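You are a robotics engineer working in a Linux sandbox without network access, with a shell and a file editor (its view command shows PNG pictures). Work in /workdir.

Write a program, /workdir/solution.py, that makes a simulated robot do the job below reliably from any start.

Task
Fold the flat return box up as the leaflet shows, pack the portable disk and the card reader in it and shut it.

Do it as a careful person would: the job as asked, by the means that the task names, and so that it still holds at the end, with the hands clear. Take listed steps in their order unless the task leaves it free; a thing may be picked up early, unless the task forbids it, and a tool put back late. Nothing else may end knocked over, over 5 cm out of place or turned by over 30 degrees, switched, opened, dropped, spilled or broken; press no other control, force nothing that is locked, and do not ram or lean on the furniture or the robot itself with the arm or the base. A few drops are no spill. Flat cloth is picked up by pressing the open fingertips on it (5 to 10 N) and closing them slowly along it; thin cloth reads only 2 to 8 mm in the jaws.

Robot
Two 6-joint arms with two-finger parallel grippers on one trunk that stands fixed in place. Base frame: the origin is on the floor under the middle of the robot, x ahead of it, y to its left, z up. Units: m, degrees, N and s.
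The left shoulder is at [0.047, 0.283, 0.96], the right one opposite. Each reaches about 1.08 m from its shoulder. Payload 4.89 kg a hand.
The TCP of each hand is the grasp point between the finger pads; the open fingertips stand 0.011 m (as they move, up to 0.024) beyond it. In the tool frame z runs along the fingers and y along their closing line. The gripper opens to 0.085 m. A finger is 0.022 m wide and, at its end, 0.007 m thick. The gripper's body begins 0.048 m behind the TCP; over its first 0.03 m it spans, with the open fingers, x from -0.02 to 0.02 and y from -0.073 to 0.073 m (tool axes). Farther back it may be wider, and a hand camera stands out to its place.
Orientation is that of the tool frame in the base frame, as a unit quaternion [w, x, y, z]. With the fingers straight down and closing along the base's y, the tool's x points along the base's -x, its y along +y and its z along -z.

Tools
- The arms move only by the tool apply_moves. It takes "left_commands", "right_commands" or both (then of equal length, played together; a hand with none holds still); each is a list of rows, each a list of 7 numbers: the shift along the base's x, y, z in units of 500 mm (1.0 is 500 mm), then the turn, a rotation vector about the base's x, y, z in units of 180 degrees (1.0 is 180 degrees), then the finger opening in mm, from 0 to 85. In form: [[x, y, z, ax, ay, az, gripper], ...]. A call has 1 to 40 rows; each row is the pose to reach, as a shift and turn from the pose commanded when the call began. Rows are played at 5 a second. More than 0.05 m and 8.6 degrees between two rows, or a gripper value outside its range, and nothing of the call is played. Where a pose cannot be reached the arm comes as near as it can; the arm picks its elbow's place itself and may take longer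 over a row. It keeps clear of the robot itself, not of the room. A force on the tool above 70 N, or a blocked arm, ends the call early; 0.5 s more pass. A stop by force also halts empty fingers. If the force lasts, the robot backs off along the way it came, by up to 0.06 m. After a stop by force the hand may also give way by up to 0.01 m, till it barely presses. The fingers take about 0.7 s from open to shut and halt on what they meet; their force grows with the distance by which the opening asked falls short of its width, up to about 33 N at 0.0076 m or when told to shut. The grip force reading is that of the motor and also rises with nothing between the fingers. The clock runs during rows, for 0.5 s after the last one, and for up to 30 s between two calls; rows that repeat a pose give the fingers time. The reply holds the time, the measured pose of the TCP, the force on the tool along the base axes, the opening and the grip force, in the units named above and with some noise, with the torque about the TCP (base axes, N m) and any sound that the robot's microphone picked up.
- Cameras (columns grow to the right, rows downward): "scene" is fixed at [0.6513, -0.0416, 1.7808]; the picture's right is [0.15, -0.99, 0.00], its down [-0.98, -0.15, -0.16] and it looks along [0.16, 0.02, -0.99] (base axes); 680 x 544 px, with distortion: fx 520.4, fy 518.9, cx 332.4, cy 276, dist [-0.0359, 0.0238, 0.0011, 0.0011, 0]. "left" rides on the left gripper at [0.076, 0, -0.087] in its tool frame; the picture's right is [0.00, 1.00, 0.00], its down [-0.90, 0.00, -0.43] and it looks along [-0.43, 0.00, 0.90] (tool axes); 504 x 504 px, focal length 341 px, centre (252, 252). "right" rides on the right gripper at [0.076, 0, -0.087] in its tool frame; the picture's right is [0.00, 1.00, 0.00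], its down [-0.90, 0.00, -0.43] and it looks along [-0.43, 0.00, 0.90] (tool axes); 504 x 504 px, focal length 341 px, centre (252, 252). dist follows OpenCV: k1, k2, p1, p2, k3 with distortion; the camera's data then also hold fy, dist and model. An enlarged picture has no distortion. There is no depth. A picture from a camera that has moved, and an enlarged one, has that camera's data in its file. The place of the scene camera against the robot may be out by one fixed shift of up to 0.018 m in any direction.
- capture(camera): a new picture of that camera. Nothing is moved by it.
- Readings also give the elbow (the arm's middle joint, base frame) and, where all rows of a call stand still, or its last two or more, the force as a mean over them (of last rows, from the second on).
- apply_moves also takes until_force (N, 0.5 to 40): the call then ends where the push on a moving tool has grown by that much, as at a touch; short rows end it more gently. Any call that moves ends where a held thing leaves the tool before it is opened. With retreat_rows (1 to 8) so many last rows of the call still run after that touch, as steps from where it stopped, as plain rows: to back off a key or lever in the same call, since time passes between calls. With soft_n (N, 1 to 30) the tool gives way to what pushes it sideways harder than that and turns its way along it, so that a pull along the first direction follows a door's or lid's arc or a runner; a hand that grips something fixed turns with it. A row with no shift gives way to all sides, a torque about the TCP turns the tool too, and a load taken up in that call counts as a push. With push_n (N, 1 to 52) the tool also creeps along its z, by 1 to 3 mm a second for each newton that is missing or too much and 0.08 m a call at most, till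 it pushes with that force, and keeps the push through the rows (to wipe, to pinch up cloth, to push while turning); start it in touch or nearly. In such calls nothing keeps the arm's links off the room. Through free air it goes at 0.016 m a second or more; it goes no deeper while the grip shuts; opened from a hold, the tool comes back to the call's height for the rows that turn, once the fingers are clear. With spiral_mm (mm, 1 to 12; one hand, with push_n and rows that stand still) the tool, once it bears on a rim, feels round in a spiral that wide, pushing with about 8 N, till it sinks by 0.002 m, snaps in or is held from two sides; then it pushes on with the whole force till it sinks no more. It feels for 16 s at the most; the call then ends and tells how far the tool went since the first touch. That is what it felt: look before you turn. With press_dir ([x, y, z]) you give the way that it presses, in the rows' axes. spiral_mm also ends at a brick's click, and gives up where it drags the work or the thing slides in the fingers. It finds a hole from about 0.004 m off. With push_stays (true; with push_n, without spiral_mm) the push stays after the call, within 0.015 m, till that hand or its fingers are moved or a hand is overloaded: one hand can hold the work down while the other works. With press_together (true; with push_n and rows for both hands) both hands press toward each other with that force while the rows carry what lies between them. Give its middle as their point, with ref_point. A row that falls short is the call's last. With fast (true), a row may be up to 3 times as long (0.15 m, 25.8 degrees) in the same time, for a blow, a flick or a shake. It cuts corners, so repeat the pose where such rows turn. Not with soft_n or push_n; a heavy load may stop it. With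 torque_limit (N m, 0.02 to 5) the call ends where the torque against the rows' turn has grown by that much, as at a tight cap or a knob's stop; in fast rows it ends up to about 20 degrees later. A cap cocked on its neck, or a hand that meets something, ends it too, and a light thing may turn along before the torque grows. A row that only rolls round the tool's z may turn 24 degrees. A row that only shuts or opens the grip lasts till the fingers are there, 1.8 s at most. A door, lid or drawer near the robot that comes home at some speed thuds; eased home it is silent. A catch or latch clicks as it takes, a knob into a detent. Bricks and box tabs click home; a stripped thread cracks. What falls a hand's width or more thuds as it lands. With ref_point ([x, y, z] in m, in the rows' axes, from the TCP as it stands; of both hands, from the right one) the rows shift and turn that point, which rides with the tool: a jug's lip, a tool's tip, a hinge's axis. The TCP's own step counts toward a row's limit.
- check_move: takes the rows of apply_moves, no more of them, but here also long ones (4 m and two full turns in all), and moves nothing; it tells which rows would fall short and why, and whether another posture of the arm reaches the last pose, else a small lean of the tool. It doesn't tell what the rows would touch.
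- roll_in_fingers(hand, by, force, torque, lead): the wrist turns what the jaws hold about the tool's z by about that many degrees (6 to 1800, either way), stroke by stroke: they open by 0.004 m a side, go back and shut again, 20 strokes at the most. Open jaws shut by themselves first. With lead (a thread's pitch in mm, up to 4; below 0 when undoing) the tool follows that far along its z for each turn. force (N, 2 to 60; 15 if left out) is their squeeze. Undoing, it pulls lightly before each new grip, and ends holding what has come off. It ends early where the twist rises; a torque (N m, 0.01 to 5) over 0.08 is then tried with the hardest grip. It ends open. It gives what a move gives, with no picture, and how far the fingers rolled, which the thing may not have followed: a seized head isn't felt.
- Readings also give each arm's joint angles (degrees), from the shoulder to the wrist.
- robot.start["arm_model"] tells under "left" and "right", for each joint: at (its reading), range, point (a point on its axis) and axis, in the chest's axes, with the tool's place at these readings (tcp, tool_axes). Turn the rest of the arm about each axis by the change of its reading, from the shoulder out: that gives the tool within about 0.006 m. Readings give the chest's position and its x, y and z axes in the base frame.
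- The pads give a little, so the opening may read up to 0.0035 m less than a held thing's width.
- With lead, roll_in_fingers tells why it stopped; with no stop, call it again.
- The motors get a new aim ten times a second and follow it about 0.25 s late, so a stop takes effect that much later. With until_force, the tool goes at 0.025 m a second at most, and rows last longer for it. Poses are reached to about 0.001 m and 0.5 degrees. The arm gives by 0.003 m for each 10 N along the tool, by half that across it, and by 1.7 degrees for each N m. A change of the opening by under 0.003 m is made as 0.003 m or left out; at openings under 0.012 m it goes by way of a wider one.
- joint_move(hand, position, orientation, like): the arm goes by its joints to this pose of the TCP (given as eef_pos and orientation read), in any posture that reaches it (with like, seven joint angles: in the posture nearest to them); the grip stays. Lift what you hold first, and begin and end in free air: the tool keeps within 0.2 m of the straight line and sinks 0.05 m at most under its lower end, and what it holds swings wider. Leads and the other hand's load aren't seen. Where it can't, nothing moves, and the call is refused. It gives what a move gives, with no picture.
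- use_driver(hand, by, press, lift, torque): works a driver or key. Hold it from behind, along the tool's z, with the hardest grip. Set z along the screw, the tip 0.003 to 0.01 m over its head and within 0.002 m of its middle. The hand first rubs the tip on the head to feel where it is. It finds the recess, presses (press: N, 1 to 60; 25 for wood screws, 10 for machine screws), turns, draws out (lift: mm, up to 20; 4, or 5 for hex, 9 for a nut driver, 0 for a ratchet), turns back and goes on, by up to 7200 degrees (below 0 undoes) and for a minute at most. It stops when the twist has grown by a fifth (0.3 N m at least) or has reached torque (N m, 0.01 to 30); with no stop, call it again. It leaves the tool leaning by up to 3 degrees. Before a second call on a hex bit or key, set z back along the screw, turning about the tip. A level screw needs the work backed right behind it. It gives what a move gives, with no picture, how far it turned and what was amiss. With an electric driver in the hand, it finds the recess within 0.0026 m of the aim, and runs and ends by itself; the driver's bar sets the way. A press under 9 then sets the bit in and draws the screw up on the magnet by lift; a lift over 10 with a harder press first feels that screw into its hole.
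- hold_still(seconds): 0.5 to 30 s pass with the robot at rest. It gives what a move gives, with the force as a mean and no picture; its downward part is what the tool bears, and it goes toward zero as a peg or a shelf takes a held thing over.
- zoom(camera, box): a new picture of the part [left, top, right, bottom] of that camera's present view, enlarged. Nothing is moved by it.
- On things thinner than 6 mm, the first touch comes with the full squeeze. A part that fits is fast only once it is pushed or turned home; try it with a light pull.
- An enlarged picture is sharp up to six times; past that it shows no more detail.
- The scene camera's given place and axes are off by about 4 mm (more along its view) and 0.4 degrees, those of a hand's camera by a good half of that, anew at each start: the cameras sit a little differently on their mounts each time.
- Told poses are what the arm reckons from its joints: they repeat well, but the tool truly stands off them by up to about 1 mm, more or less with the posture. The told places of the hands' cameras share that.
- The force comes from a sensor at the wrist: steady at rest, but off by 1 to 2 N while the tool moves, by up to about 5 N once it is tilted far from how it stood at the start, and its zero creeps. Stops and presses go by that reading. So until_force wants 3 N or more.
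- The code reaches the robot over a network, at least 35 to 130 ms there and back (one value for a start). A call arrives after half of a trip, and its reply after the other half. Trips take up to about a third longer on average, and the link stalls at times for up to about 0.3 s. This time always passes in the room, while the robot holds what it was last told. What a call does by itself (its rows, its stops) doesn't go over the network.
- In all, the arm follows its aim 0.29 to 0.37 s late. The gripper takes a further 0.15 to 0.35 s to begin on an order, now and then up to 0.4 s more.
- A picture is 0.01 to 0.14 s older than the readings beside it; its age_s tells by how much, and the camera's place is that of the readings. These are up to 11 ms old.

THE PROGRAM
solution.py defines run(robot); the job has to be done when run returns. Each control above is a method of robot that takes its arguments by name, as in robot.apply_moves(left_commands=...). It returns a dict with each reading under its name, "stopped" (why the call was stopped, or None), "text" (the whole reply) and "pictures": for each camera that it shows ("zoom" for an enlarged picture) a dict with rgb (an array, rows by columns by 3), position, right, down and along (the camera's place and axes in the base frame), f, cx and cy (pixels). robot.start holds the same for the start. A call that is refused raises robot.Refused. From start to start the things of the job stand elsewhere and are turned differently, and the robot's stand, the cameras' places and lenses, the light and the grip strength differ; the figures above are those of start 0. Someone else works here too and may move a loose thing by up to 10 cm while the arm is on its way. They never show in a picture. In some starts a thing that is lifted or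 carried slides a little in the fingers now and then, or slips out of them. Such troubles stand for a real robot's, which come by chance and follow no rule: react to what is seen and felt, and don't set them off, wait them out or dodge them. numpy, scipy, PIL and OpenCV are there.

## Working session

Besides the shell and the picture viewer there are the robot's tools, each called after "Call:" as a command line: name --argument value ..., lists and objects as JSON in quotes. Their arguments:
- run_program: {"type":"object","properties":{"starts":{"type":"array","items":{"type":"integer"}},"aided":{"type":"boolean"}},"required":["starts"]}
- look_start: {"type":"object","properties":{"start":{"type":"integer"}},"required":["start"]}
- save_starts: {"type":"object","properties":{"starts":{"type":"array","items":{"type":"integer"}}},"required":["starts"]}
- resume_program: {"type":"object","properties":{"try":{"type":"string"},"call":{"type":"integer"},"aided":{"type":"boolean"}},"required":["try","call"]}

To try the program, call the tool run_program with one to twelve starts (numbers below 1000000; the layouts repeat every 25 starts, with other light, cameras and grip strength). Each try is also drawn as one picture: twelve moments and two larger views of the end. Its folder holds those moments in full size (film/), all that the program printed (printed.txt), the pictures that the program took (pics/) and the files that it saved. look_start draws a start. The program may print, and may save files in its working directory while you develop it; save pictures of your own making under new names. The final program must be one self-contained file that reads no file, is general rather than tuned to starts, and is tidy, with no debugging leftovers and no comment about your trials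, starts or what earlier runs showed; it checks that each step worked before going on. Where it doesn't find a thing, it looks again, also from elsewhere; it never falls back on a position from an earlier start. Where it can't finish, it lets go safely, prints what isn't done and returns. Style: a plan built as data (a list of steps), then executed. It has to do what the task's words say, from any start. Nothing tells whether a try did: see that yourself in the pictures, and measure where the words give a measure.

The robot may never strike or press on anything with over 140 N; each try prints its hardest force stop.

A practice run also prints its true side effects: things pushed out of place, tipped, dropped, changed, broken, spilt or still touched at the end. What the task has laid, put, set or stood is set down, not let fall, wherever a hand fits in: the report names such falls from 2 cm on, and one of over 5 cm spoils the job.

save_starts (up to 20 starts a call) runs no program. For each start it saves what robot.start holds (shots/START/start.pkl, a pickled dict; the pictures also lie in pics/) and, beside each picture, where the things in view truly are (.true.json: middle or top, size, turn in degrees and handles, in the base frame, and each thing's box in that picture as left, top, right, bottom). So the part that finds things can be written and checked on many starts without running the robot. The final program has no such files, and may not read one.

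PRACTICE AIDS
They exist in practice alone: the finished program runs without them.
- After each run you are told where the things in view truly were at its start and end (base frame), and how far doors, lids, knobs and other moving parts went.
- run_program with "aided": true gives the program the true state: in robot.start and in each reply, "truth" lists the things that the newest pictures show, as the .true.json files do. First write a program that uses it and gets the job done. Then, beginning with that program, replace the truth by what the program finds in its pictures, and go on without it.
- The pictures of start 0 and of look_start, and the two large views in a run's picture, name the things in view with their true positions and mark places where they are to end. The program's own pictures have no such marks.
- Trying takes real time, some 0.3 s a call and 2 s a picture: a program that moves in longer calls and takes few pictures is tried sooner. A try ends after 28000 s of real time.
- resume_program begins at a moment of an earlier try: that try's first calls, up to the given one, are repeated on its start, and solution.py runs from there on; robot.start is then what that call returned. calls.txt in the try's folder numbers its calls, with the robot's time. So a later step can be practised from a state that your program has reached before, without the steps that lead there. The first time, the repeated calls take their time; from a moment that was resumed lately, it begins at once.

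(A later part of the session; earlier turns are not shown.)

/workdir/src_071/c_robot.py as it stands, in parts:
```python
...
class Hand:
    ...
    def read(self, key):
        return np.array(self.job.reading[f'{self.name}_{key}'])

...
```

View /workdir/runs/074_start6007/film.png

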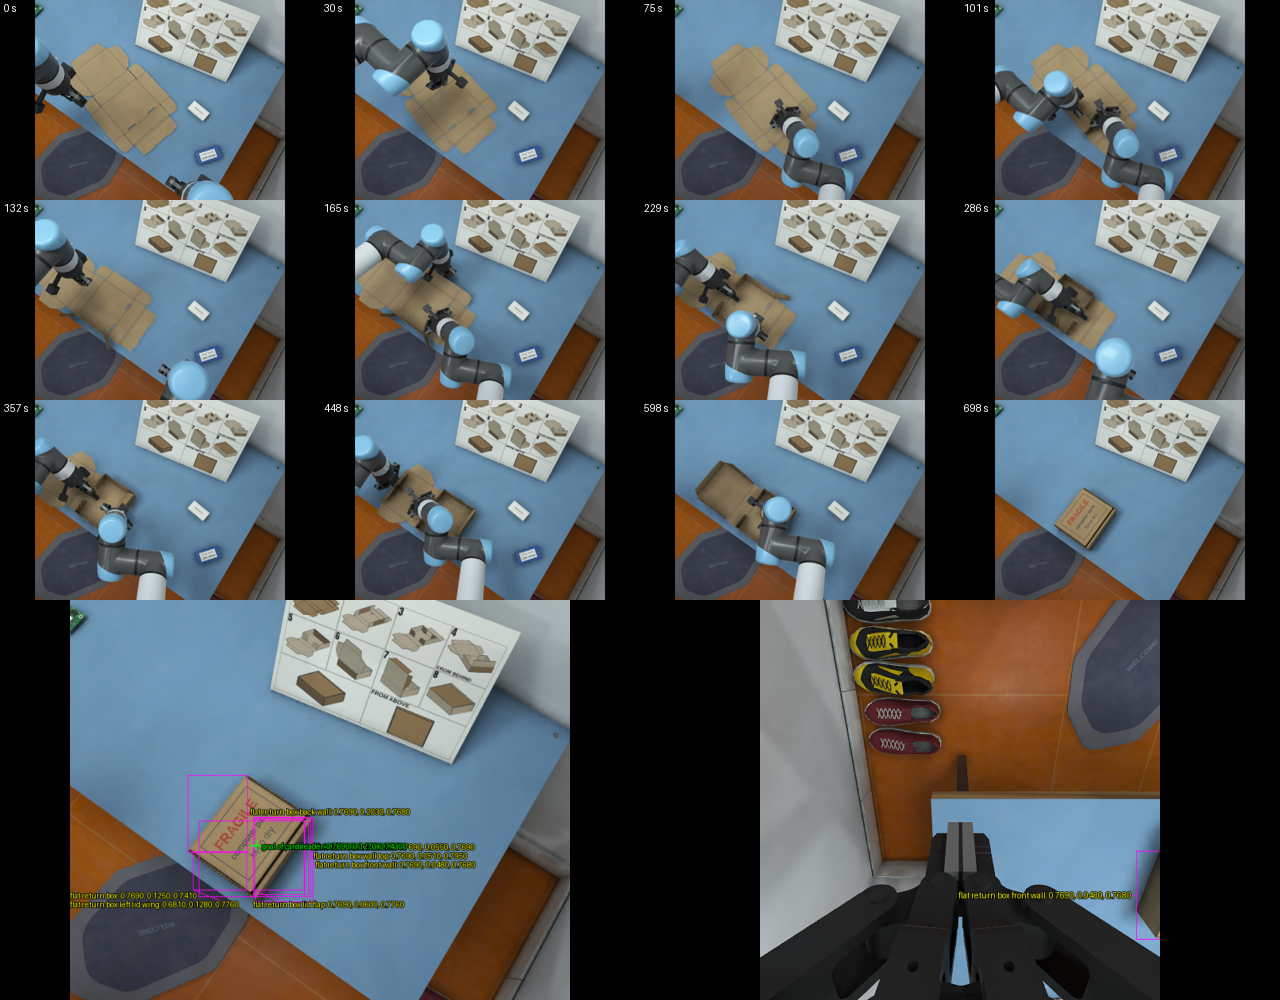

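```bash
cd /workdir && cat > solution.py <<'E'
def run(robot):
    for _ in range(3):
        robot.hold_still(seconds=30)
E
cat sheet.py; ls runs/074_start6021/pics | grep png | tail -22 | tr '\n' ' '; sed -n 1,246p src/c_robot.py
```

```text
from PIL import Image,ImageDraw
import glob,os,sys
r,lo,hi=sys.argv[1],int(sys.argv[2]),int(sys.argv[3])
fs=[f for f in sorted(glob.glob(f'runs/{r}/pics/*.png')) if lo<=int(os.path.basename(f)[:3])<=hi]
print([os.path.basename(f)[:-4] for f in fs]); fs=fs[:20]
S=320; im=Image.new('RGB',(5*S,S*((len(fs)+4)//5)))
for i,f in enumerate(fs):
    t=Image.open(f).convert('RGB').resize((S,S)); ImageDraw.Draw(t).text((4,4),os.path.basename(f),fill='yellow'); im.paste(t,(S*(i%5),S*(i//5)))
im.save(sys.argv[4])
193_left.png 200_left.png 213_left.png 215_left.png 227_left.png 229_left.png 243_left.png 251_left.png 261_left.png 265_right.png 267_right.png 277_right.png 283_right.png 286_right.png 292_left.png 295_right.png 297_right.png 304_right.png 306_right.png 317_right.png 322_left.png 337_right.png # ------------------------------------------------------------------------------------ the hands

TIP = 24.0  # from the TCP to the closed fingertips
DOWN = np.diag([-1.0, 1.0, -1.0])
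# Corners of both shut pads and of one finger, from the tip and in the tool's axes.
PAD = vec(*product((-11, 11), (-6.5, 6.5), [0]))
FINGER = vec(*product((-11, 11), (0, 6.5), [0]), (-7, 12, -6), (7, 12, -6))
Pose = namedtuple('Pose', 'tip axes grip')


def posture(toward=0, tilt=0, roll=0):
    """Fingers down, rolled about the upright, with the wrist leaning toward a heading."""
    return turn(heading(toward + 90), tilt) @ turn(UP, roll) @ DOWN


def shortening(grip):
    """How far the fingertips draw back as the jaws open."""
    return 54.6 - 55 * np.sqrt(1 - (grip / 110 - 0.12) ** 2)


def bulge(axes, way):
    """How far the shut fingers stand out from their tip along a direction."""
    return max((FINGER * (1, side, 1) @ axes.T @ way).max() for side in (1, -1))


def touching(point, normal, axes):
    """Where the tip is when the foremost corner of the shut pads lies on this point of a face."""
    corners = PAD @ axes.T
    depths = corners @ normal
    return point - corners[depths < depths.min() + 0.5].mean(0)


def moved(pose, shift):
    return pose._replace(tip=pose.tip + shift)


def raised(pose, by):
    return moved(pose, by * UP)


class Arm:
    """The chain of an arm's six moving joints, to tell beforehand what it reaches and nears."""

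    JOINTS = [0, 1, 3, 4, 5, 6]

    def __init__(self, model, chest):
        self.rest = np.array(model['at'])[self.JOINTS]
        self.limits = np.array(model['range'])[self.JOINTS].T
        self.points = 1000 * (np.array(model['point'])[self.JOINTS] + chest)
        self.spins = np.array(model['axis'])[self.JOINTS]
        self.axes = np.array(model['tool_axes']).T
        self.tip = 1000 * (np.array(model['tcp']) + chest) + TIP * self.axes[:, 2]

    def forward(self, joints):
        axes, shift, points, spins = np.eye(3), np.zeros(3), [], []
        for point, spin, angle in zip(self.points, self.spins, joints - self.rest):
            points.append(axes @ point + shift)
            spins.append(axes @ spin)
            axes = axes @ turn(spin, angle)
            shift = points[-1] - axes @ point
        return axes @ self.tip + shift, axes @ self.axes, np.array(points), np.array(spins)

    def roll_near(self, pose):
        """The roll of a pose, in the turn of the wrist that the joint's range allows."""
        lean = lean_of(pose.axes)
        roll = bearing((turn(lean, -1) @ pose.axes @ DOWN)[:, 0])
        facing = bearing(pose.tip - 266 * pose.axes[:, 2] - self.points[0])
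        return facing + wrap(roll - facing)

    def solve(self, pose, joints=None):
        """The joint angles for a pose, with room to spare at each joint, or None."""
        if np.linalg.norm((pose.tip - 266 * pose.axes[:, 2] - self.points[0])[:2]) > 960:
            return None
        if joints is None:
            joints = self.rest.copy()
            facing = bearing(pose.tip - self.points[0])
            joints[0] += (facing - bearing(self.tip - self.points[0])) * self.spins[0][2]
            joints[5] = (self.roll_near(pose) - facing) * self.spins[5][2]
        for _ in range(30):
            tip, axes, points, spins = self.forward(joints)
            miss = np.r_[pose.tip - tip, 5 * turn_of(pose.axes @ axes.T)]
            if np.linalg.norm(miss) < 0.5:
                return joints
            slopes = np.vstack([np.radians(np.cross(spins, tip - points).T), 5 * spins.T])
            step = slopes.T @ np.linalg.solve(slopes @ slopes.T + 0.01 * np.eye(6), miss)
            joints = np.clip(joints + step * min(1, 25 / np.abs(step).max()),
                             self.limits[0] + 6, self.limits[1] - 6)
        return None

    def balls(self, joints):
        """Middles and radii of balls that wrap the forearm, the wrist and the hand."""
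        tip, axes, points, _ = self.forward(joints)

        def tool(*point):
            return tip + axes @ point

        rods = [(points[2], points[3], 45), (points[3], points[4], 50),
                (points[4], tool(0, 0, -266), 50), (tool(0, 0, -290), tool(0, 0, -130), 44),
                (tool(-45, 0, -120), tool(85, 0, -122), 20),
                (tool(0, -48, -90), tool(0, 48, -90), 20), (tool(0, 0, -12), tool(0, 0, -60), 16)]
        return (np.vstack([np.linspace(a, b, 8) for a, b, _ in rods]),
                np.repeat([radius for _, _, radius in rods], 8))


def lean_of(axes):
    """The turn about a level axis that takes the fingers from straight down to where they point."""
    way = np.cross(-UP, axes[:, 2])
    size = np.linalg.norm(way)
    return way * np.degrees(np.arctan2(size, -axes[2, 2])) / max(size, 1e-9)


def room_between(balls, others):
    (middles, radii), (other_middles, other_radii) = balls, others
    distances = np.linalg.norm(middles[:, None] - other_middles, axis=2)
    return (distances - radii[:, None] - other_radii).min()


class Hand:
    """Moves one hand through poses, and keeps what was last read and last commanded."""

    def __init__(self, job, name):
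        self.job, self.name, self.other = job, name, None
        self.arm = Arm(job.reading['arm_model'][name], np.array(job.reading['chest position']))
        self.aim = Pose(self.tip, self.axes, min(self.gap, 85))
        self.pressing = False
        self.headroom = 0

    def read(self, key):
        return np.array(self.job.reading[f'{self.name}_{key}'])

    @property
    def axes(self):
        return Rotation.from_quat(np.roll(self.read('orientation'), -1)).as_matrix()

    @property
    def tip(self):
        return 1000 * self.read('eef_pos') + TIP * self.axes[:, 2]

    @property
    def gap(self):
        return 1000 * float(self.read('finger_gap'))

    @property
    def holds(self):
        return self.gap > self.aim.grip + 1.5

    @property
    def force(self):
        steady = f'{self.name}_mean force' in self.job.reading
        return self.read('mean force' if steady else 'contact_force')

    @property
    def joints(self):
        return self.read('joint angles')[Arm.JOINTS]

    def settle(self):
        """Counts the next move from where the hand really is."""
        self.aim = Pose(self.tip, self.axes, self.aim.grip)

    def rows(self, stops, step):
        """Short steps through the stops; the wrist rolls the way that its range allows."""
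        rows, last = [], self.aim
        for stop in stops:
            start, end = (np.r_[pose.tip, lean_of(pose.axes), self.arm.roll_near(pose)]
                          for pose in (last, stop))
            change = end - start
            count = max(np.linalg.norm(change[:3]) / step, np.linalg.norm(change[3:]) / 7.5, 1)
            for part in between(start, end, int(np.ceil(count - 1e-6))):
                rows.append(Pose(part[:3], turn(part[3:6], 1) @ posture(roll=part[6]), stop.grip))
            last = stop
        return rows

    def keep_apart(self, rows):
        """Refuses rows that would bring this arm against the other one."""
        others, joints = self.other.arm.balls(self.other.joints), self.joints
        allowed = min(-5, room_between(self.arm.balls(joints), others) - 3)
        for row in rows[::-2][::-1]:
            found = self.arm.solve(row, joints)
            joints = joints if found is None else found
            require(room_between(self.arm.balls(joints), others) > allowed, 'the arms would meet')

    def go(self, *stops, step=40, rest=0, carrying=False, **options):
        """Moves through the stops and rests for some rows; tells if a touch ended the move."""
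        rows = self.rows(stops, step)
        self.keep_apart(rows)
        rows += rows[-1:] * rest
        self.pressing = 'push_stays' in options
        while rows:
            played, rows = rows[:40], rows[40:]
            tcp = self.aim.tip - TIP * self.aim.axes[:, 2]
            commands = [[*((row.tip - TIP * row.axes[:, 2] - tcp) / 500).tolist(),
                         *(turn_of(row.axes @ self.aim.axes.T) / 180).tolist(), float(row.grip)]
                        for row in played]
            stopped = self.job.move(**{f'{self.name}_commands': commands}, **options)
            self.aim = played[-1]
            if stopped or 'push_n' in options:
                self.settle()
            if stopped and 'as much as was asked' in stopped:
                return True
            if stopped:
                # Card that slides off the fingers ends a call too; the rest is then played.
                require('left the tool' in stopped and not carrying, stopped)
                done = np.argmin([np.linalg.norm(row.tip - self.tip) for row in played])
                rows = (played[done + 1:] or played[-1:]) + rows
        return False

    def set_jaws(self, grip, rest=2):
        self.go(self.aim._replace(grip=grip), rest=rest)

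    def ease_off(self, by=45):
        """Ends a press; the hand's aim lies deeper than the hand until it is clear."""
        self.settle()
        if self.pressing:
            self.go(raised(self.aim, by), rest=1)
            self.settle()

    def above(self, pose, height):
        """The pose raised to a height over the table, and drawn in if the arm needs that."""
        pose = raised(pose, max(0, self.job.table + height - pose.tip[2]))
        inward = heading(bearing(self.arm.points[0] - pose.tip))
        nearer = (moved(pose, by * inward) for by in range(0, 80, 10))
        return next((each for each in nearer if self.arm.solve(each) is not None), pose)

    def rise(self, height):
        """Ends any press, and gives the pose above the hand at this height."""
        self.ease_off()
        return self.above(self.aim, height)

    def travel(self, goal, height=110, rest=1):
        """Goes up, across at a height over the table and down to the goal."""
        height = max(height, self.headroom)
        self.go(self.rise(height), self.above(goal, height), goal, rest=rest)
        require(np.linalg.norm(self.tip - goal.tip) < 8, f'the {self.name} hand fell short')

    def touch(self, depth, force=3, **options):
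        """Sinks gently until it bears on something; tells whether it did within that depth."""
        self.settle()
        step = 1.5 if depth < 12 else 3
        return self.go(raised(self.aim, -depth), step=step, until_force=force, **options)

    def press(self, force):
        """Presses down, and keeps pressing while the other hand works."""
        self.go(self.aim, rest=12, push_n=force, push_stays=True, press_dir=[0, 0, -1])
        require(self.force[2] > 0.4 * force, f'the {self.name} hand found nothing to press on')
```

Call:
resume_program --try "074_start6007" --call 272

```text
start 6007: the program ran to its end; ended at 790 s after 3 calls; force stops 0; side effects: none; picture: runs/075_start6007/film.png
truly, at the start (base frame, m): flat return box middle [0.826, 0.149, 0.741], turned -15.0 degrees; portable disk middle [0.833, -0.213, 0.748], turned 141.0 degrees; flat return box inside top [0.827, 0.151, 0.743], turned -15.0 degrees; card reader middle [0.96, -0.09, 0.748], turned 83.0 degrees; flat return box left back ear middle [0.738, 0.278, 0.741], turned to 0.0 degrees (shut 90.0, open 0.0); flat return box left side middle [0.712, 0.179, 0.741], turned to -0.0 degrees (shut 90.0, open 0.0); flat return box left lid wing middle [0.775, 0.374, 0.741], turned to 0.0 degrees (shut 90.0, open 0.0); flat return box back wall middle [0.852, 0.249, 0.741], turned to -0.0 degrees (shut 90.0, open 0.0); flat return box left front ear middle [0.686, 0.08, 0.741], turned to -0.0 degrees (shut 90.0, open 0.0); flat return box lid middle [0.877, 0.344, 0.741], turned to 0.0 degrees (shut 90.0, open 0.0); flat return box front wall middle [0.8, 0.049, 0.741], turned to -0.0 degrees (shut 90.0, open 0.0); flat return box inner wall middle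 [0.785, -0.008, 0.741], turned to -0.0 degrees (shut 90.0, open 0.0); flat return box wall top middle [0.792, 0.02, 0.741], turned to -0.0 degrees (shut 90.0, open 0.0); flat return box right back ear middle [0.966, 0.218, 0.741], turned to 0.0 degrees (shut 90.0, open 0.0); flat return box lid flap middle [0.901, 0.434, 0.741], turned to 0.0 degrees (shut 90.0, open 0.0); flat return box right side middle [0.94, 0.119, 0.741], turned to -0.0 degrees (shut 90.0, open 0.0)
truly, at the end (base frame, m): flat return box middle [0.769, 0.125, 0.741], turned 0.0 degrees; flat return box inside top [0.769, 0.127, 0.743], turned 0.0 degrees; card reader middle [0.744, 0.128, 0.751], turned 90.0 degrees; flat return box left back ear middle [0.706, 0.198, 0.768], turned to 89.5 degrees (shut 90.0, open 0.0); flat return box left front ear middle [0.706, 0.052, 0.768], turned to 89.6 degrees (shut 90.0, open 0.0); flat return box wall top middle [0.769, 0.051, 0.795], turned to 86.3 degrees (shut 90.0, open 0.0); flat return box back wall middle [0.769, 0.203, 0.768], turned to 87.5 degrees (shut 90.0, open 0.0); flat return box front wall middle [0.769, 0.048, 0.768], turned to 89.5 degrees (shut 90.0, open 0.0); flat return box lid flap middle [0.769, 0.06, 0.776], turned to 88.6 degrees (shut 90.0, open 0.0); flat return box inner wall middle [0.769, 0.055, 0.769], turned to 92.9 degrees (shut 90.0, open 0.0); flat return box left lid wing middle [0.681, 0.128, 0.776], turned to 88.0 degrees (shut 90.0, open 0.0)
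truly, parts that move: flat return box left back ear turns from 90 (shut) to 0 (open) degrees: 0 at the start, -78.9 to 90.1 on the way, 89.5 at the end; flat return box left side turns from 90 (shut) to 0 (open) degrees: -0 at the start, -0 to 161.6 on the way, 89.7 at the end; flat return box left lid wing turns from 90 (shut) to 0 (open) degrees: 0 at the start, 0 to 166.5 on the way, 88 at the end; flat return box back wall turns from 90 (shut) to 0 (open) degrees: -0 at the start, -0.7 to 90.5 on the way, 87.5 at the end; flat return box left front ear turns from 90 (shut) to 0 (open) degrees: -0 at the start, -78.8 to 90.3 on the way, 89.6 at the end; flat return box lid turns from 90 (shut) to 0 (open) degrees: 0 at the start, -0.2 to 91.2 on the way, 90.9 at the end; flat return box front wall turns from 90 (shut) to 0 (open) degrees: -0 at the start, -0 to 90.5 on the way, 89.5 at the end; flat return box inner wall turns from 90 (shut) to 0 (open) degrees: -0 at the start, -0.3 to 124.9 on the way, 92.9 at the end
```

```bash
cd /workdir && python3 build.py final && cmp solution.py solution_071.py && python3 sheet.py 074_start6021 265 317 v/a9.png && sed -n '228,275p' runs/074_start6021/calls.txt | tr '\n' ';'
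```

```text
['265_right', '267_right', '277_right', '283_right', '286_right', '292_left', '295_right', '297_right', '304_right', '306_right', '317_right']
228 580.2 s apply_moves;229 582.1 s apply_moves;230 584.5 s apply_moves;231 590.3 s apply_moves;232 596.2 s apply_moves;233 598.3 s apply_moves;234 599.8 s apply_moves;235 602.6 s apply_moves;236 602.7 s capture;237 607.9 s apply_moves;238 610.0 s apply_moves;239 612.3 s apply_moves;240 613.2 s apply_moves;241 616.4 s apply_moves;242 616.5 s capture;243 622.2 s apply_moves;244 622.3 s capture;245 627.3 s apply_moves;246 629.3 s apply_moves;247 632.1 s apply_moves;248 638.3 s apply_moves;249 641.7 s apply_moves;250 641.8 s capture;251 644.6 s apply_moves;252 649.6 s apply_moves;253 649.7 s capture;254 653.0 s apply_moves;255 653.0 s capture;256 657.4 s apply_moves;257 659.7 s apply_moves;258 661.4 s apply_moves;259 662.3 s apply_moves;260 664.7 s apply_moves;261 664.8 s capture;262 675.3 s apply_moves;263 675.4 s capture;264 676.4 s apply_moves;265 678.4 s apply_moves;266 680.6 s apply_moves;267 689.5 s apply_moves;268 690.5 s apply_moves;269 696.3 s apply_moves;270 698.4 s apply_moves;271 700.0 s apply_moves;272 702.7 s apply_moves;273 702.8 s capture;274 706.8 s apply_moves;275 711.6 s apply_moves;
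```

View /workdir/v/a9.png

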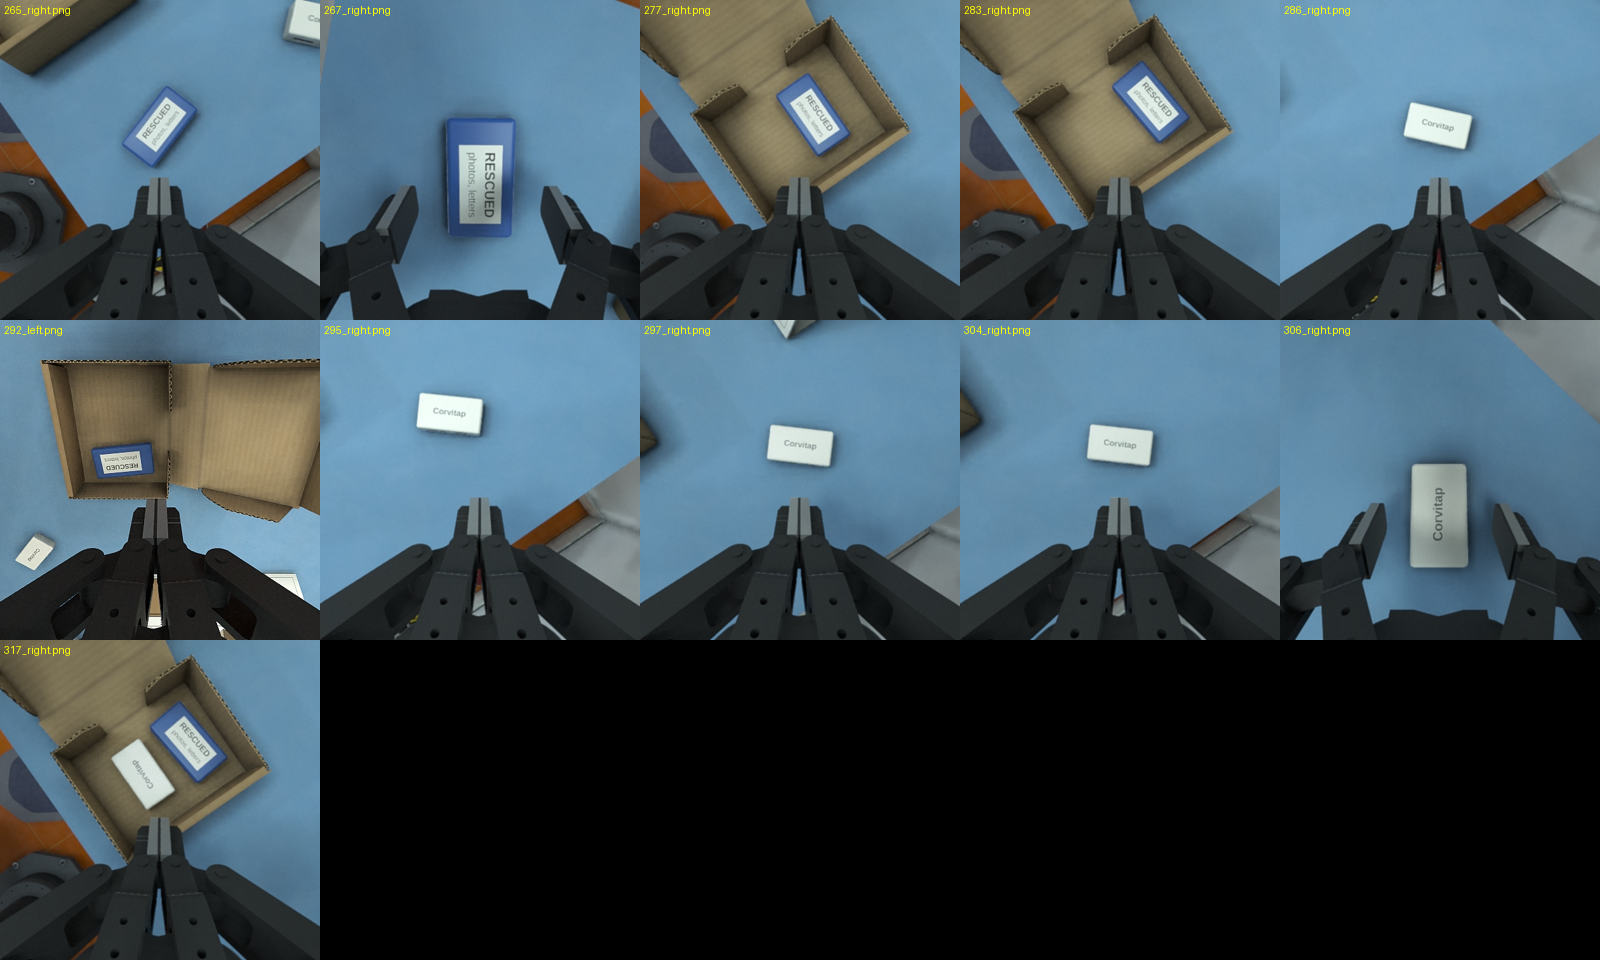

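```bash
cd /workdir && sed -n 141,331p src/e_fold.py; grep -nE "open\(|pickle|truth|TODO|debug" solution.py; python3 - <<'E'
import ast,re
s=open('/workdir/solution.py').read(); t=ast.parse(s)
names=[n.name for n in ast.walk(t) if isinstance(n,(ast.FunctionDef,ast.ClassDef))]+[x.id for n in t.body if isinstance(n,ast.Assign) for x in ast.walk(n) if isinstance(x,ast.Name) and isinstance(x.ctx,ast.Store)]
print('unused:',[n for n in set(names) if len(re.findall(r'\b'+n+r'\b',s))<2], len(s.splitlines()))
E
```

```text
    away = arc(38) + out * (give + 2) - 3 * UP, clear + 10 * UP, clear + 2 * UP
    hand.go(*(job.pose(point, axes) for point in away), step=10)


def sweep(job, hand, crease, axes, bend):
    """Pushes a panel that has been pried up over to the angle `bend`, and lets it spring back."""
    hinge, out, width = crease

    def on_face(radius, angle):
        cos, sin, _ = heading(angle)
        return hinge + out * (radius * cos + 1.5 * sin + 11) + UP * (radius * sin - 1.5 * cos)

    def at_edge(angle):
        point = on_face(width, angle) - 11 * UP - out * np.interp(angle, (30, 60), (2.5, 0))
        return vec(*point[:2], max(point[2], 1.5))

    way = [at_edge(angle) for angle in np.linspace(14, 90, 16)]
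    way += [on_face(width - 11, angle) for angle in between(90, bend, int((bend - 90) / 7) + 1)]
    hand.go(*(job.pose(point, axes) for point in way), step=10, rest=2)
    way = [on_face(width - 11, angle) for angle in np.arange(bend - 12, 75, -12)]
    hand.go(*(job.pose(point, axes) for point in way + [way[-1] + 8 * out + 30 * UP]), step=20)


def fold_up(job, fold):
    """Creases a panel that lies on the table so that it stays up; after a miss it pries harder."""
    axes = posture(roll=fold.roll)
    for load in (fold.load, fold.load + 2):
        hand = job.pin(fold.hold)
        job.loose.add(fold.part)
        pry(job, hand, fold.crease, axes, load)
        sweep(job, hand, fold.crease, axes, fold.bend)
        job.box.angles[fold.part] = fold.bend / 2 + 2
        views = job.view_box(hand, fold.hold.eye)
        least, _ = job.measure(views, fold.part)
        job.match_box(views)
        if least > 15 and job.box.angles[fold.part] > fold.least:
            return
        print(f'The {fold.part} fell back.')
    raise Trouble(f'the {fold.part} does not stay up')


def side_options(job, sx):
    """Ways to share the raising of a side between the hands, each with its merit."""
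    for holder, sy, roll in product((job.right, job.left), (-1, 1), (0, 180)):
        worker, crease = holder.other.arm, Crease(vec(91.5 * sx, -25 * sy, CARD / 2), sx * X, 53.5)
        stops = crease.hinge + vec((72 * sx, 0, 0), (-35 * sx, 0, 15), (72 * sx, 0, 110))
        working = [worker.solve(job.pose(stop, posture(roll=roll))) for stop in stops]
        if any(joints is None for joints in working):
            continue
        eye = vec(55 * sx, -110 * sy) + 55 * job.box.axes[0, :2]
        for y, spin in product((35, 62), (-50, -35, -22, -10, 10, 22, 35, 50)):
            toward = 90 * sy + spin
            hold = Hold(holder.name, (-15 * sx, y * sy), posture(toward, 40, toward), eye)
            held = holder.arm.solve(job.pose((*hold.spot, 10), hold.axes))
            if held is not None:
                room = min(room_between(holder.arm.balls(held), worker.balls(joints))
                           for joints in working)
                merit = min(room, 25) + min(held[2], working[0][2], 40) / 4 - abs(spin) / 5 - y / 10
                yield merit, Fold(SIDES[sx], crease, hold, roll, 13, SIDE_BEND, 62)


def raise_side(job, which):
    """Folds up the side that is nearest the robot, or the one that still lies flat."""
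    if which == 'near':
        sx = min(SIDES, key=lambda sx: job.box.at(100 * sx, 0, 0)[0])
    else:
        sx = min(SIDES, key=lambda sx: job.box.angles[SIDES[sx]])
    options = list(side_options(job, sx))
    require(options, 'the side is out of reach')
    fold_up(job, max(options, key=first)[1])


def fold_ears(job, end):
    """Turns the two ears at one end of the sides inward."""
    box = job.box
    hold, sy = (FROM_BACK, -1) if end == 'front' else (FROM_FRONT, 1)
    hand = job.pin(hold)
    ears = {sx: side.replace('side', f'{end} ear') for sx, side in SIDES.items()}
    for sx, ear in ears.items():
        tilt = 0 if hand is job.left else 25 if sx > 0 else 8
        axes, height = posture(-135, tilt), 22 + 0.3 * tilt
        leaning = (height + 12) * np.cos(np.radians(min(box.angles[SIDES[sx]], 86)))
        hinge = vec(sx * (91.5 + leaning), 73.2 * sy, height)

        def at(angle):
            cos, sin, _ = heading(angle)
            along, across = vec(-sx * sin, sy * cos, 0), vec(sx * cos, sy * sin, 0)
            return job.pose(hinge + 44 * along + across * (1.5 + bulge(axes, -across)), axes)

        hand.travel(at(-55), 100, rest=0)
        hand.go(*map(at, [*between(-55, EAR_BEND, 20), EAR_BEND, EAR_BEND, *range(140, 65, -15)]))
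        box.angles[ear] = 81
    views = job.look(hand, hold.eye)
    for ear in ears.values():
        require(job.measure(views, ear, -40, 100)[1] > 60, f'the {ear} did not stay in')


def set_sides_upright(job):
    """Turning the ears leaves the sides leaning out; a push brings them back."""
    hand = job.pin(BETWEEN_EARS)
    for sx, side in SIDES.items():
        hand.travel(job.pose((135 * sx, 45, 38), posture()), 100, rest=0)
        hand.go(*(job.pose((x * sx, 45, 38), posture()) for x in (103, 103, 103, 125)), step=8)
        job.box.angles[side] += 7
    job.look(hand, BETWEEN_EARS.eye)
    require(all(job.box.angles[side] > 70 for side in SIDES.values()), 'the sides lean out')


# ------------------------------------------------------------------------------- the front wall

# The angles of the front wall, of the ridge and of the inner wall to the front wall; how far along
# the inner wall the leading finger bears; the opening; the hand's tilt.  Opening and tilt are such
# that the trailing finger backs the front wall from half way up.
ROLLING = np.array([(0, 9, 102, 20, 0, 25), (25, 9, 100, 18, 0, 25), (50, 9, 97, 18, 0, 30),
                    (54, 9, 97, 18, 42, 30), (60, 9, 97, 19, 42, 52), (72, 9, 97, 20, 42, 55),
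                    (88, 9, 97, 24, 42, 49), (88, 12, 120, 34, 38, 27), (88, 20, 140, 38, 32, 18),
                    (90, 40, 160, 40, 22, 6), (90, 80, 180, 42, 12, 0)], float)


def rolling_pose(job, wall, ridge, inner, radius, grip, tilt):
    angle = wall + inner
    axes = turn(X, tilt) @ posture(180, np.interp(angle, (130, 170), (0, 15)))
    face = slope(270 - angle)
    point = (vec(0, -76.5, CARD / 2) + 53.2 * slope(180 - wall) + 6.6 * slope(180 - wall - ridge)
             + radius * slope(180 - angle) + face * (CARD / 2 - (FINGER @ axes.T @ face).min()))
    return job.pose(point + axes @ (0, -grip / 2, shortening(grip)), axes, grip)


def lock_front(job):
    """Raises the front wall, rolls the inner wall over the ears and presses its tabs home."""
    box, left = job.box, job.left
    right = job.pin(FROM_BACK)
    states = ROLLING.copy()
    if 'front wall' in job.loose:
        states[:, 0] = states[:, 0].clip(45)
    job.loose.add('front wall')
    box.angles.update({'front wall': 45, 'inner wall': 70})
    under = rolling_pose(job, *states[0])
    right.travel(moved(under, box.axes @ (0, -60, -9)), rest=0)
    right.go(under, step=8, rest=1)
    for start, end in zip(states, states[1:]):
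        count = int(np.abs(end - start)[[0, 2, 4, 5]].sum() / 6) + 1
        poses = [rolling_pose(job, *state) for state in between(start, end, count)]
        right.go(*poses, step=10, rest=1)
    pinch = job.pose((0, -73.2, box.local(right.aim.tip)[2]), posture(180, 15))
    right.go(pinch, rest=4)
    require(7.5 < right.gap < 11.5, 'the double wall is not between the fingers')
    box.angles.update({'front wall': 90, 'ridge': 88, 'inner wall': 92})

    # One hand presses on the ridge while the other squeezes the double wall until both tabs click.
    right.set_jaws(12, rest=3)
    axes = posture(45, 25, -45)
    left.go(left.rise(90), job.pose((45, -20, 90), axes), job.pose((45, -74, 66), axes), rest=1)
    left.press(35)
    for _ in range(3):
        if job.clicks < 2:
            right.set_jaws(0, rest=4)
            right.set_jaws(12, rest=4)
    require(job.clicks >= 2, 'the tabs did not click home')
    right.set_jaws(30)
    left.go(left.rise(100), job.pose((45, 60, 150), axes))
    for side in SIDES.values():
        box.angles.update({side: 89, side.replace('side', 'front ear'): 90})
    job.loose.clear()


# -------------------------------------------------------------------------------------- the lid

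LID_LENGTH = 143.1
# The lid's angle, how far along it the upper finger bears, and the hand's tilt.  The lid ends a
# little below level, since it springs back.
TUCKING = [(57, 127, 10), (61, 124, 14), (63, 118, 17), (66, 106, 17), (70, 101, 19), (75, 102, 20),
           (78, 105, 20), (84, 107, 5), (91.7, 107, -6)]
SPRUNG_BACK = {'back wall': 47, 'lid': 36, 'flap': 60}


def on_lid(wall, lid, along, off=0):
    """A point so far along the lid and so far outside it, for these angles of the two creases."""
    crease = vec(0, 76.5, CARD / 2) + 52.9 * slope(wall)
    return crease + along * slope(wall + lid) + off * slope(wall + lid - 90)


def on_flap(wall, lid, flap, along):
    return on_lid(wall, lid, LID_LENGTH) + along * slope(wall + lid + flap)


def lift_lid(job):
    """Creases the back wall by lifting the lid at its flap; a pull keeps the lid straight."""
    box = job.box
    hand = job.pin(IN_TRAY)
    wall, lid = box.angles['back wall'], box.angles['lid']
unused: ['run'] 1584
```

Call:
run_program --starts '[6000,6001,6004,6008,6011,6013,6014,6017,6020,6022,6023,6024]'

```text
start 6000: the program ran to its end; ended at 744 s after 286 calls; force stops 0; side effects: none; picture: runs/076_start6000/film.png
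truly, at the start (base frame, m): flat return box middle [0.817, 0.13, 0.741], turned -15.0 degrees; portable disk middle [0.735, -0.142, 0.748], turned -48.0 degrees; flat return box inside top [0.817, 0.131, 0.743], turned -15.0 degrees; card reader middle [0.958, -0.103, 0.748], turned 65.0 degrees; flat return box left back ear middle [0.728, 0.259, 0.741], turned to 0.0 degrees (shut 90.0, open 0.0); flat return box left side middle [0.702, 0.16, 0.741], turned to -0.0 degrees (shut 90.0, open 0.0); flat return box left lid wing middle [0.765, 0.355, 0.741], turned to 0.0 degrees (shut 90.0, open 0.0); flat return box left front ear middle [0.676, 0.06, 0.741], turned to -0.0 degrees (shut 90.0, open 0.0); flat return box back wall middle [0.843, 0.229, 0.741], turned to -0.0 degrees (shut 90.0, open 0.0); flat return box lid middle [0.868, 0.324, 0.741], turned to 0.0 degrees (shut 90.0, open 0.0); flat return box front wall middle [0.79, 0.03, 0.741], turned to -0.0 degrees (shut 90.0, open 0.0); flat return box lid flap middle [0.891, 0.415, 0.741], turned to 0.0 degrees (shut 90.0, open 0.0); flat return box wall top middle [0.783, 0.001, 0.741], turned to -0.0 degrees (shut 90.0, open 0.0); flat return box inner wall middle [0.775, -0.028, 0.741], turned to -0.0 degrees (shut 90.0, open 0.0); flat return box right back ear middle [0.957, 0.199, 0.741], turned to 0.0 degrees (shut 90.0, open 0.0); flat return box right lid wing middle [0.972, 0.3, 0.741], turned to 0.0 degrees (shut 90.0, open 0.0)
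truly, at the end (base frame, m): flat return box middle [0.769, 0.126, 0.741], turned 0.0 degrees; portable disk middle [0.817, 0.13, 0.751], turned -84.0 degrees; flat return box inside top [0.769, 0.127, 0.743], turned 0.0 degrees; card reader middle [0.743, 0.129, 0.751], turned 91.0 degrees; laser pickup middle [0.728, 0.75, 0.745], turned -80.0 degrees; flat return box left back ear middle [0.706, 0.199, 0.768], turned to 89.8 degrees (shut 90.0, open 0.0); flat return box left front ear middle [0.707, 0.052, 0.768], turned to 89.6 degrees (shut 90.0, open 0.0); flat return box wall top middle [0.769, 0.052, 0.795], turned to 84.7 degrees (shut 90.0, open 0.0); flat return box back wall middle [0.769, 0.202, 0.768], turned to 90.2 degrees (shut 90.0, open 0.0); spindle platter middle [0.828, 0.73, 0.745], turned -90.0 degrees; flat return box front wall middle [0.769, 0.049, 0.768], turned to 89.5 degrees (shut 90.0, open 0.0); flat return box inner wall middle [0.769, 0.056, 0.769], turned to 94.5 degrees (shut 90.0, open 0.0); flat return box lid flap middle [0.769, 0.059, 0.769], turned to 89.0 degrees (shut 90.0, open 0.0); flat return box left lid wing middle [0.681, 0.127, 0.772], turned to 88.0 degrees (shut 90.0, open 0.0)
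truly, parts that move: flat return box left back ear turns from 90 (shut) to 0 (open) degrees: 0 at the start, -78.9 to 90.1 on the way, 89.8 at the end; flat return box left side turns from 90 (shut) to 0 (open) degrees: -0 at the start, -0 to 161.8 on the way, 89.5 at the end; flat return box left lid wing turns from 90 (shut) to 0 (open) degrees: 0 at the start, 0 to 165.3 on the way, 88 at the end; flat return box left front ear turns from 90 (shut) to 0 (open) degrees: -0 at the start, -78.8 to 90.3 on the way, 89.6 at the end; flat return box back wall turns from 90 (shut) to 0 (open) degrees: -0 at the start, -0.8 to 90.5 on the way, 90.2 at the end; flat return box lid turns from 90 (shut) to 0 (open) degrees: 0 at the start, -0.2 to 91.2 on the way, 91.2 at the end; flat return box front wall turns from 90 (shut) to 0 (open) degrees: -0 at the start, -0 to 90.5 on the way, 89.5 at the end; flat return box lid flap turns from 90 (shut) to 0 (open) degrees: 0 at the start, 0 to 129.9 on the way, 89 at the end
Could not pack the card reader: stopped in row 5 (right hand): the held thing left the tool; the commanded pose is now the measured one.
Done.

start 6001: the program ran to its end; ended at 725 s after 276 calls; force stops 0; side effects: none; picture: runs/076_start6001/film.png
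truly, at the start (base frame, m): flat return box middle [0.786, 0.054, 0.741], turned -22.0 degrees; portable disk middle [0.771, -0.181, 0.748], turned -24.0 degrees; flat return box inside top [0.787, 0.055, 0.743], turned -22.0 degrees; card reader middle [0.995, -0.183, 0.748], turned -131.0 degrees; flat return box left side middle [0.677, 0.098, 0.741], turned to -0.0 degrees (shut 90.0, open 0.0); flat return box left back ear middle [0.715, 0.193, 0.741], turned to 0.0 degrees (shut 90.0, open 0.0); flat return box left front ear middle [0.638, 0.003, 0.741], turned to -0.0 degrees (shut 90.0, open 0.0); flat return box inner wall middle [0.725, -0.097, 0.741], turned to -0.0 degrees (shut 90.0, open 0.0); flat return box left lid wing middle [0.763, 0.283, 0.741], turned to 0.0 degrees (shut 90.0, open 0.0); flat return box wall top middle [0.736, -0.07, 0.741], turned to -0.0 degrees (shut 90.0, open 0.0); flat return box back wall middle [0.825, 0.149, 0.741], turned to -0.0 degrees (shut 90.0, open 0.0); flat return box front wall middle [0.748, -0.042, 0.741], turned to -0.0 degrees (shut 90.0, open 0.0); flat return box right front ear middle [0.857, -0.086, 0.741], turned to -0.0 degrees (shut 90.0, open 0.0); flat return box lid middle [0.862, 0.24, 0.741], turned to 0.0 degrees (shut 90.0, open 0.0)
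truly, at the end (base frame, m): flat return box middle [0.767, 0.123, 0.741], turned 0.0 degrees; portable disk middle [0.815, 0.127, 0.751], turned -85.0 degrees; flat return box inside top [0.767, 0.125, 0.743], turned 0.0 degrees; card reader middle [0.743, 0.126, 0.751], turned -90.0 degrees; flat return box left back ear middle [0.706, 0.197, 0.768], turned to 89.7 degrees (shut 90.0, open 0.0); flat return box left front ear middle [0.705, 0.05, 0.768], turned to 89.6 degrees (shut 90.0, open 0.0); flat return box wall top middle [0.767, 0.05, 0.795], turned to 86.7 degrees (shut 90.0, open 0.0); flat return box back wall middle [0.768, 0.2, 0.768], turned to 90.2 degrees (shut 90.0, open 0.0); flat return box front wall middle [0.767, 0.046, 0.768], turned to 89.5 degrees (shut 90.0, open 0.0); flat return box inner wall middle [0.767, 0.054, 0.769], turned to 92.5 degrees (shut 90.0, open 0.0); flat return box lid flap middle [0.767, 0.057, 0.769], turned to 89.1 degrees (shut 90.0, open 0.0)
truly, parts that move: flat return box left side turns from 90 (shut) to 0 (open) degrees: -0 at the start, -0 to 161.7 on the way, 89.8 at the end; flat return box left back ear turns from 90 (shut) to 0 (open) degrees: 0 at the start, -78.8 to 90.1 on the way, 89.7 at the end; flat return box left front ear turns from 90 (shut) to 0 (open) degrees: -0 at the start, -78.8 to 90.1 on the way, 89.6 at the end; flat return box inner wall turns from 90 (shut) to 0 (open) degrees: -0 at the start, -0.2 to 125.1 on the way, 92.5 at the end; flat return box left lid wing turns from 90 (shut) to 0 (open) degrees: 0 at the start, 0 to 166.8 on the way, 88.1 at the end; flat return box wall top turns from 90 (shut) to 0 (open) degrees: -0 at the start, -0 to 88.4 on the way, 86.7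 at the end; flat return box back wall turns from 90 (shut) to 0 (open) degrees: -0 at the start, -1.1 to 90.5 on the way, 90.2 at the end; flat return box front wall turns from 90 (shut) to 0 (open) degrees: -0 at the start, -0 to 90.5 on the way, 89.5 at the end
Done.

start 6004: the program ran to its end; ended at 746 s after 276 calls; force stops 0; side effects: none; picture: runs/076_start6004/film.png
truly, at the start (base frame, m): flat return box middle [0.823, 0.153, 0.741], turned 41.0 degrees; portable disk middle [0.842, -0.132, 0.748], turned -28.0 degrees; flat return box inside top [0.822, 0.154, 0.743], turned 41.0 degrees; card reader middle [1.021, -0.198, 0.748], turned -165.0 degrees; flat return box lid middle [0.691, 0.305, 0.741], turned to -0.0 degrees (shut 90.0, open 0.0); flat return box lid flap middle [0.63, 0.375, 0.741], turned to 0.0 degrees (shut 90.0, open 0.0); flat return box right lid wing middle [0.77, 0.377, 0.741], turned to 0.0 degrees (shut 90.0, open 0.0); flat return box left lid wing middle [0.608, 0.237, 0.741], turned to 0.0 degrees (shut 90.0, open 0.0); flat return box back wall middle [0.755, 0.231, 0.741], turned to -0.0 degrees (shut 90.0, open 0.0); flat return box right back ear middle [0.845, 0.307, 0.741], turned to 0.0 degrees (shut 90.0, open 0.0); flat return box left back ear middle [0.667, 0.153, 0.741], turned to 0.0 degrees (shut 90.0, open 0.0); flat return box left front ear middle [0.801, -0.002, 0.741], turned to -0.0 degrees (shut 90.0, open 0.0); flat return box left side middle [0.734, 0.075, 0.741], turned to 0.0 degrees (shut 90.0, open 0.0); flat return box right side middle [0.912, 0.23, 0.741], turned to -0.0 degrees (shut 90.0, open 0.0); flat return box inner wall middle [0.93, 0.03, 0.741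], turned to -0.0 degrees (shut 90.0, open 0.0); flat return box wall top middle [0.91, 0.052, 0.741], turned to -0.0 degrees (shut 90.0, open 0.0)
truly, at the end (base frame, m): flat return box middle [0.769, 0.124, 0.741], turned 0.0 degrees; portable disk middle [0.816, 0.129, 0.751], turned -83.0 degrees; flat return box inside top [0.769, 0.126, 0.743], turned 0.0 degrees; card reader middle [0.744, 0.127, 0.751], turned -90.0 degrees; laser pickup middle [0.728, 0.75, 0.745], turned -80.0 degrees; flat return box left back ear middle [0.706, 0.197, 0.768], turned to 89.6 degrees (shut 90.0, open 0.0); flat return box left front ear middle [0.707, 0.05, 0.768], turned to 89.6 degrees (shut 90.0, open 0.0); flat return box wall top middle [0.769, 0.051, 0.795], turned to 86.0 degrees (shut 90.0, open 0.0); flat return box back wall middle [0.768, 0.201, 0.768], turned to 89.7 degrees (shut 90.0, open 0.0); spindle platter middle [0.828, 0.73, 0.745], turned -90.0 degrees; flat return box front wall middle [0.769, 0.047, 0.768], turned to 89.5 degrees (shut 90.0, open 0.0); flat return box inner wall middle [0.769, 0.055, 0.769], turned to 93.2 degrees (shut 90.0, open 0.0); flat return box lid flap middle [0.769, 0.058, 0.768], turned to 88.2 degrees (shut 90.0, open 0.0)
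truly, parts that move: flat return box lid turns from 90 (shut) to 0 (open) degrees: -0 at the start, -0.2 to 92 on the way, 92 at the end; flat return box lid flap turns from 90 (shut) to 0 (open) degrees: 0 at the start, 0 to 128.7 on the way, 88.2 at the end; flat return box right lid wing turns from 90 (shut) to 0 (open) degrees: 0 at the start, 0 to 167 on the way, 88 at the end; flat return box left lid wing turns from 90 (shut) to 0 (open) degrees: 0 at the start, 0 to 165.4 on the way, 88 at the end; flat return box back wall turns from 90 (shut) to 0 (open) degrees: -0 at the start, -0.9 to 90.5 on the way, 89.7 at the end; flat return box right back ear turns from 90 (shut) to 0 (open) degrees: 0 at the start, -78.2 to 90.1 on the way, 89.7 at the end; flat return box left back ear turns from 90 (shut) to 0 (open) degrees: 0 at the start, -78.8 to 90.1 on the way, 89.6 at the end; flat return box left front ear turns from 90 (shut) to 0 (open) degrees: -0 at the start, -78.9 to 90.2 on the way, 89.6 at the end
Done.

start 6008: the program ran to its end; ended at 752 s after 284 calls; force stops 0; side effects: none; picture: runs/076_start6008/film.png
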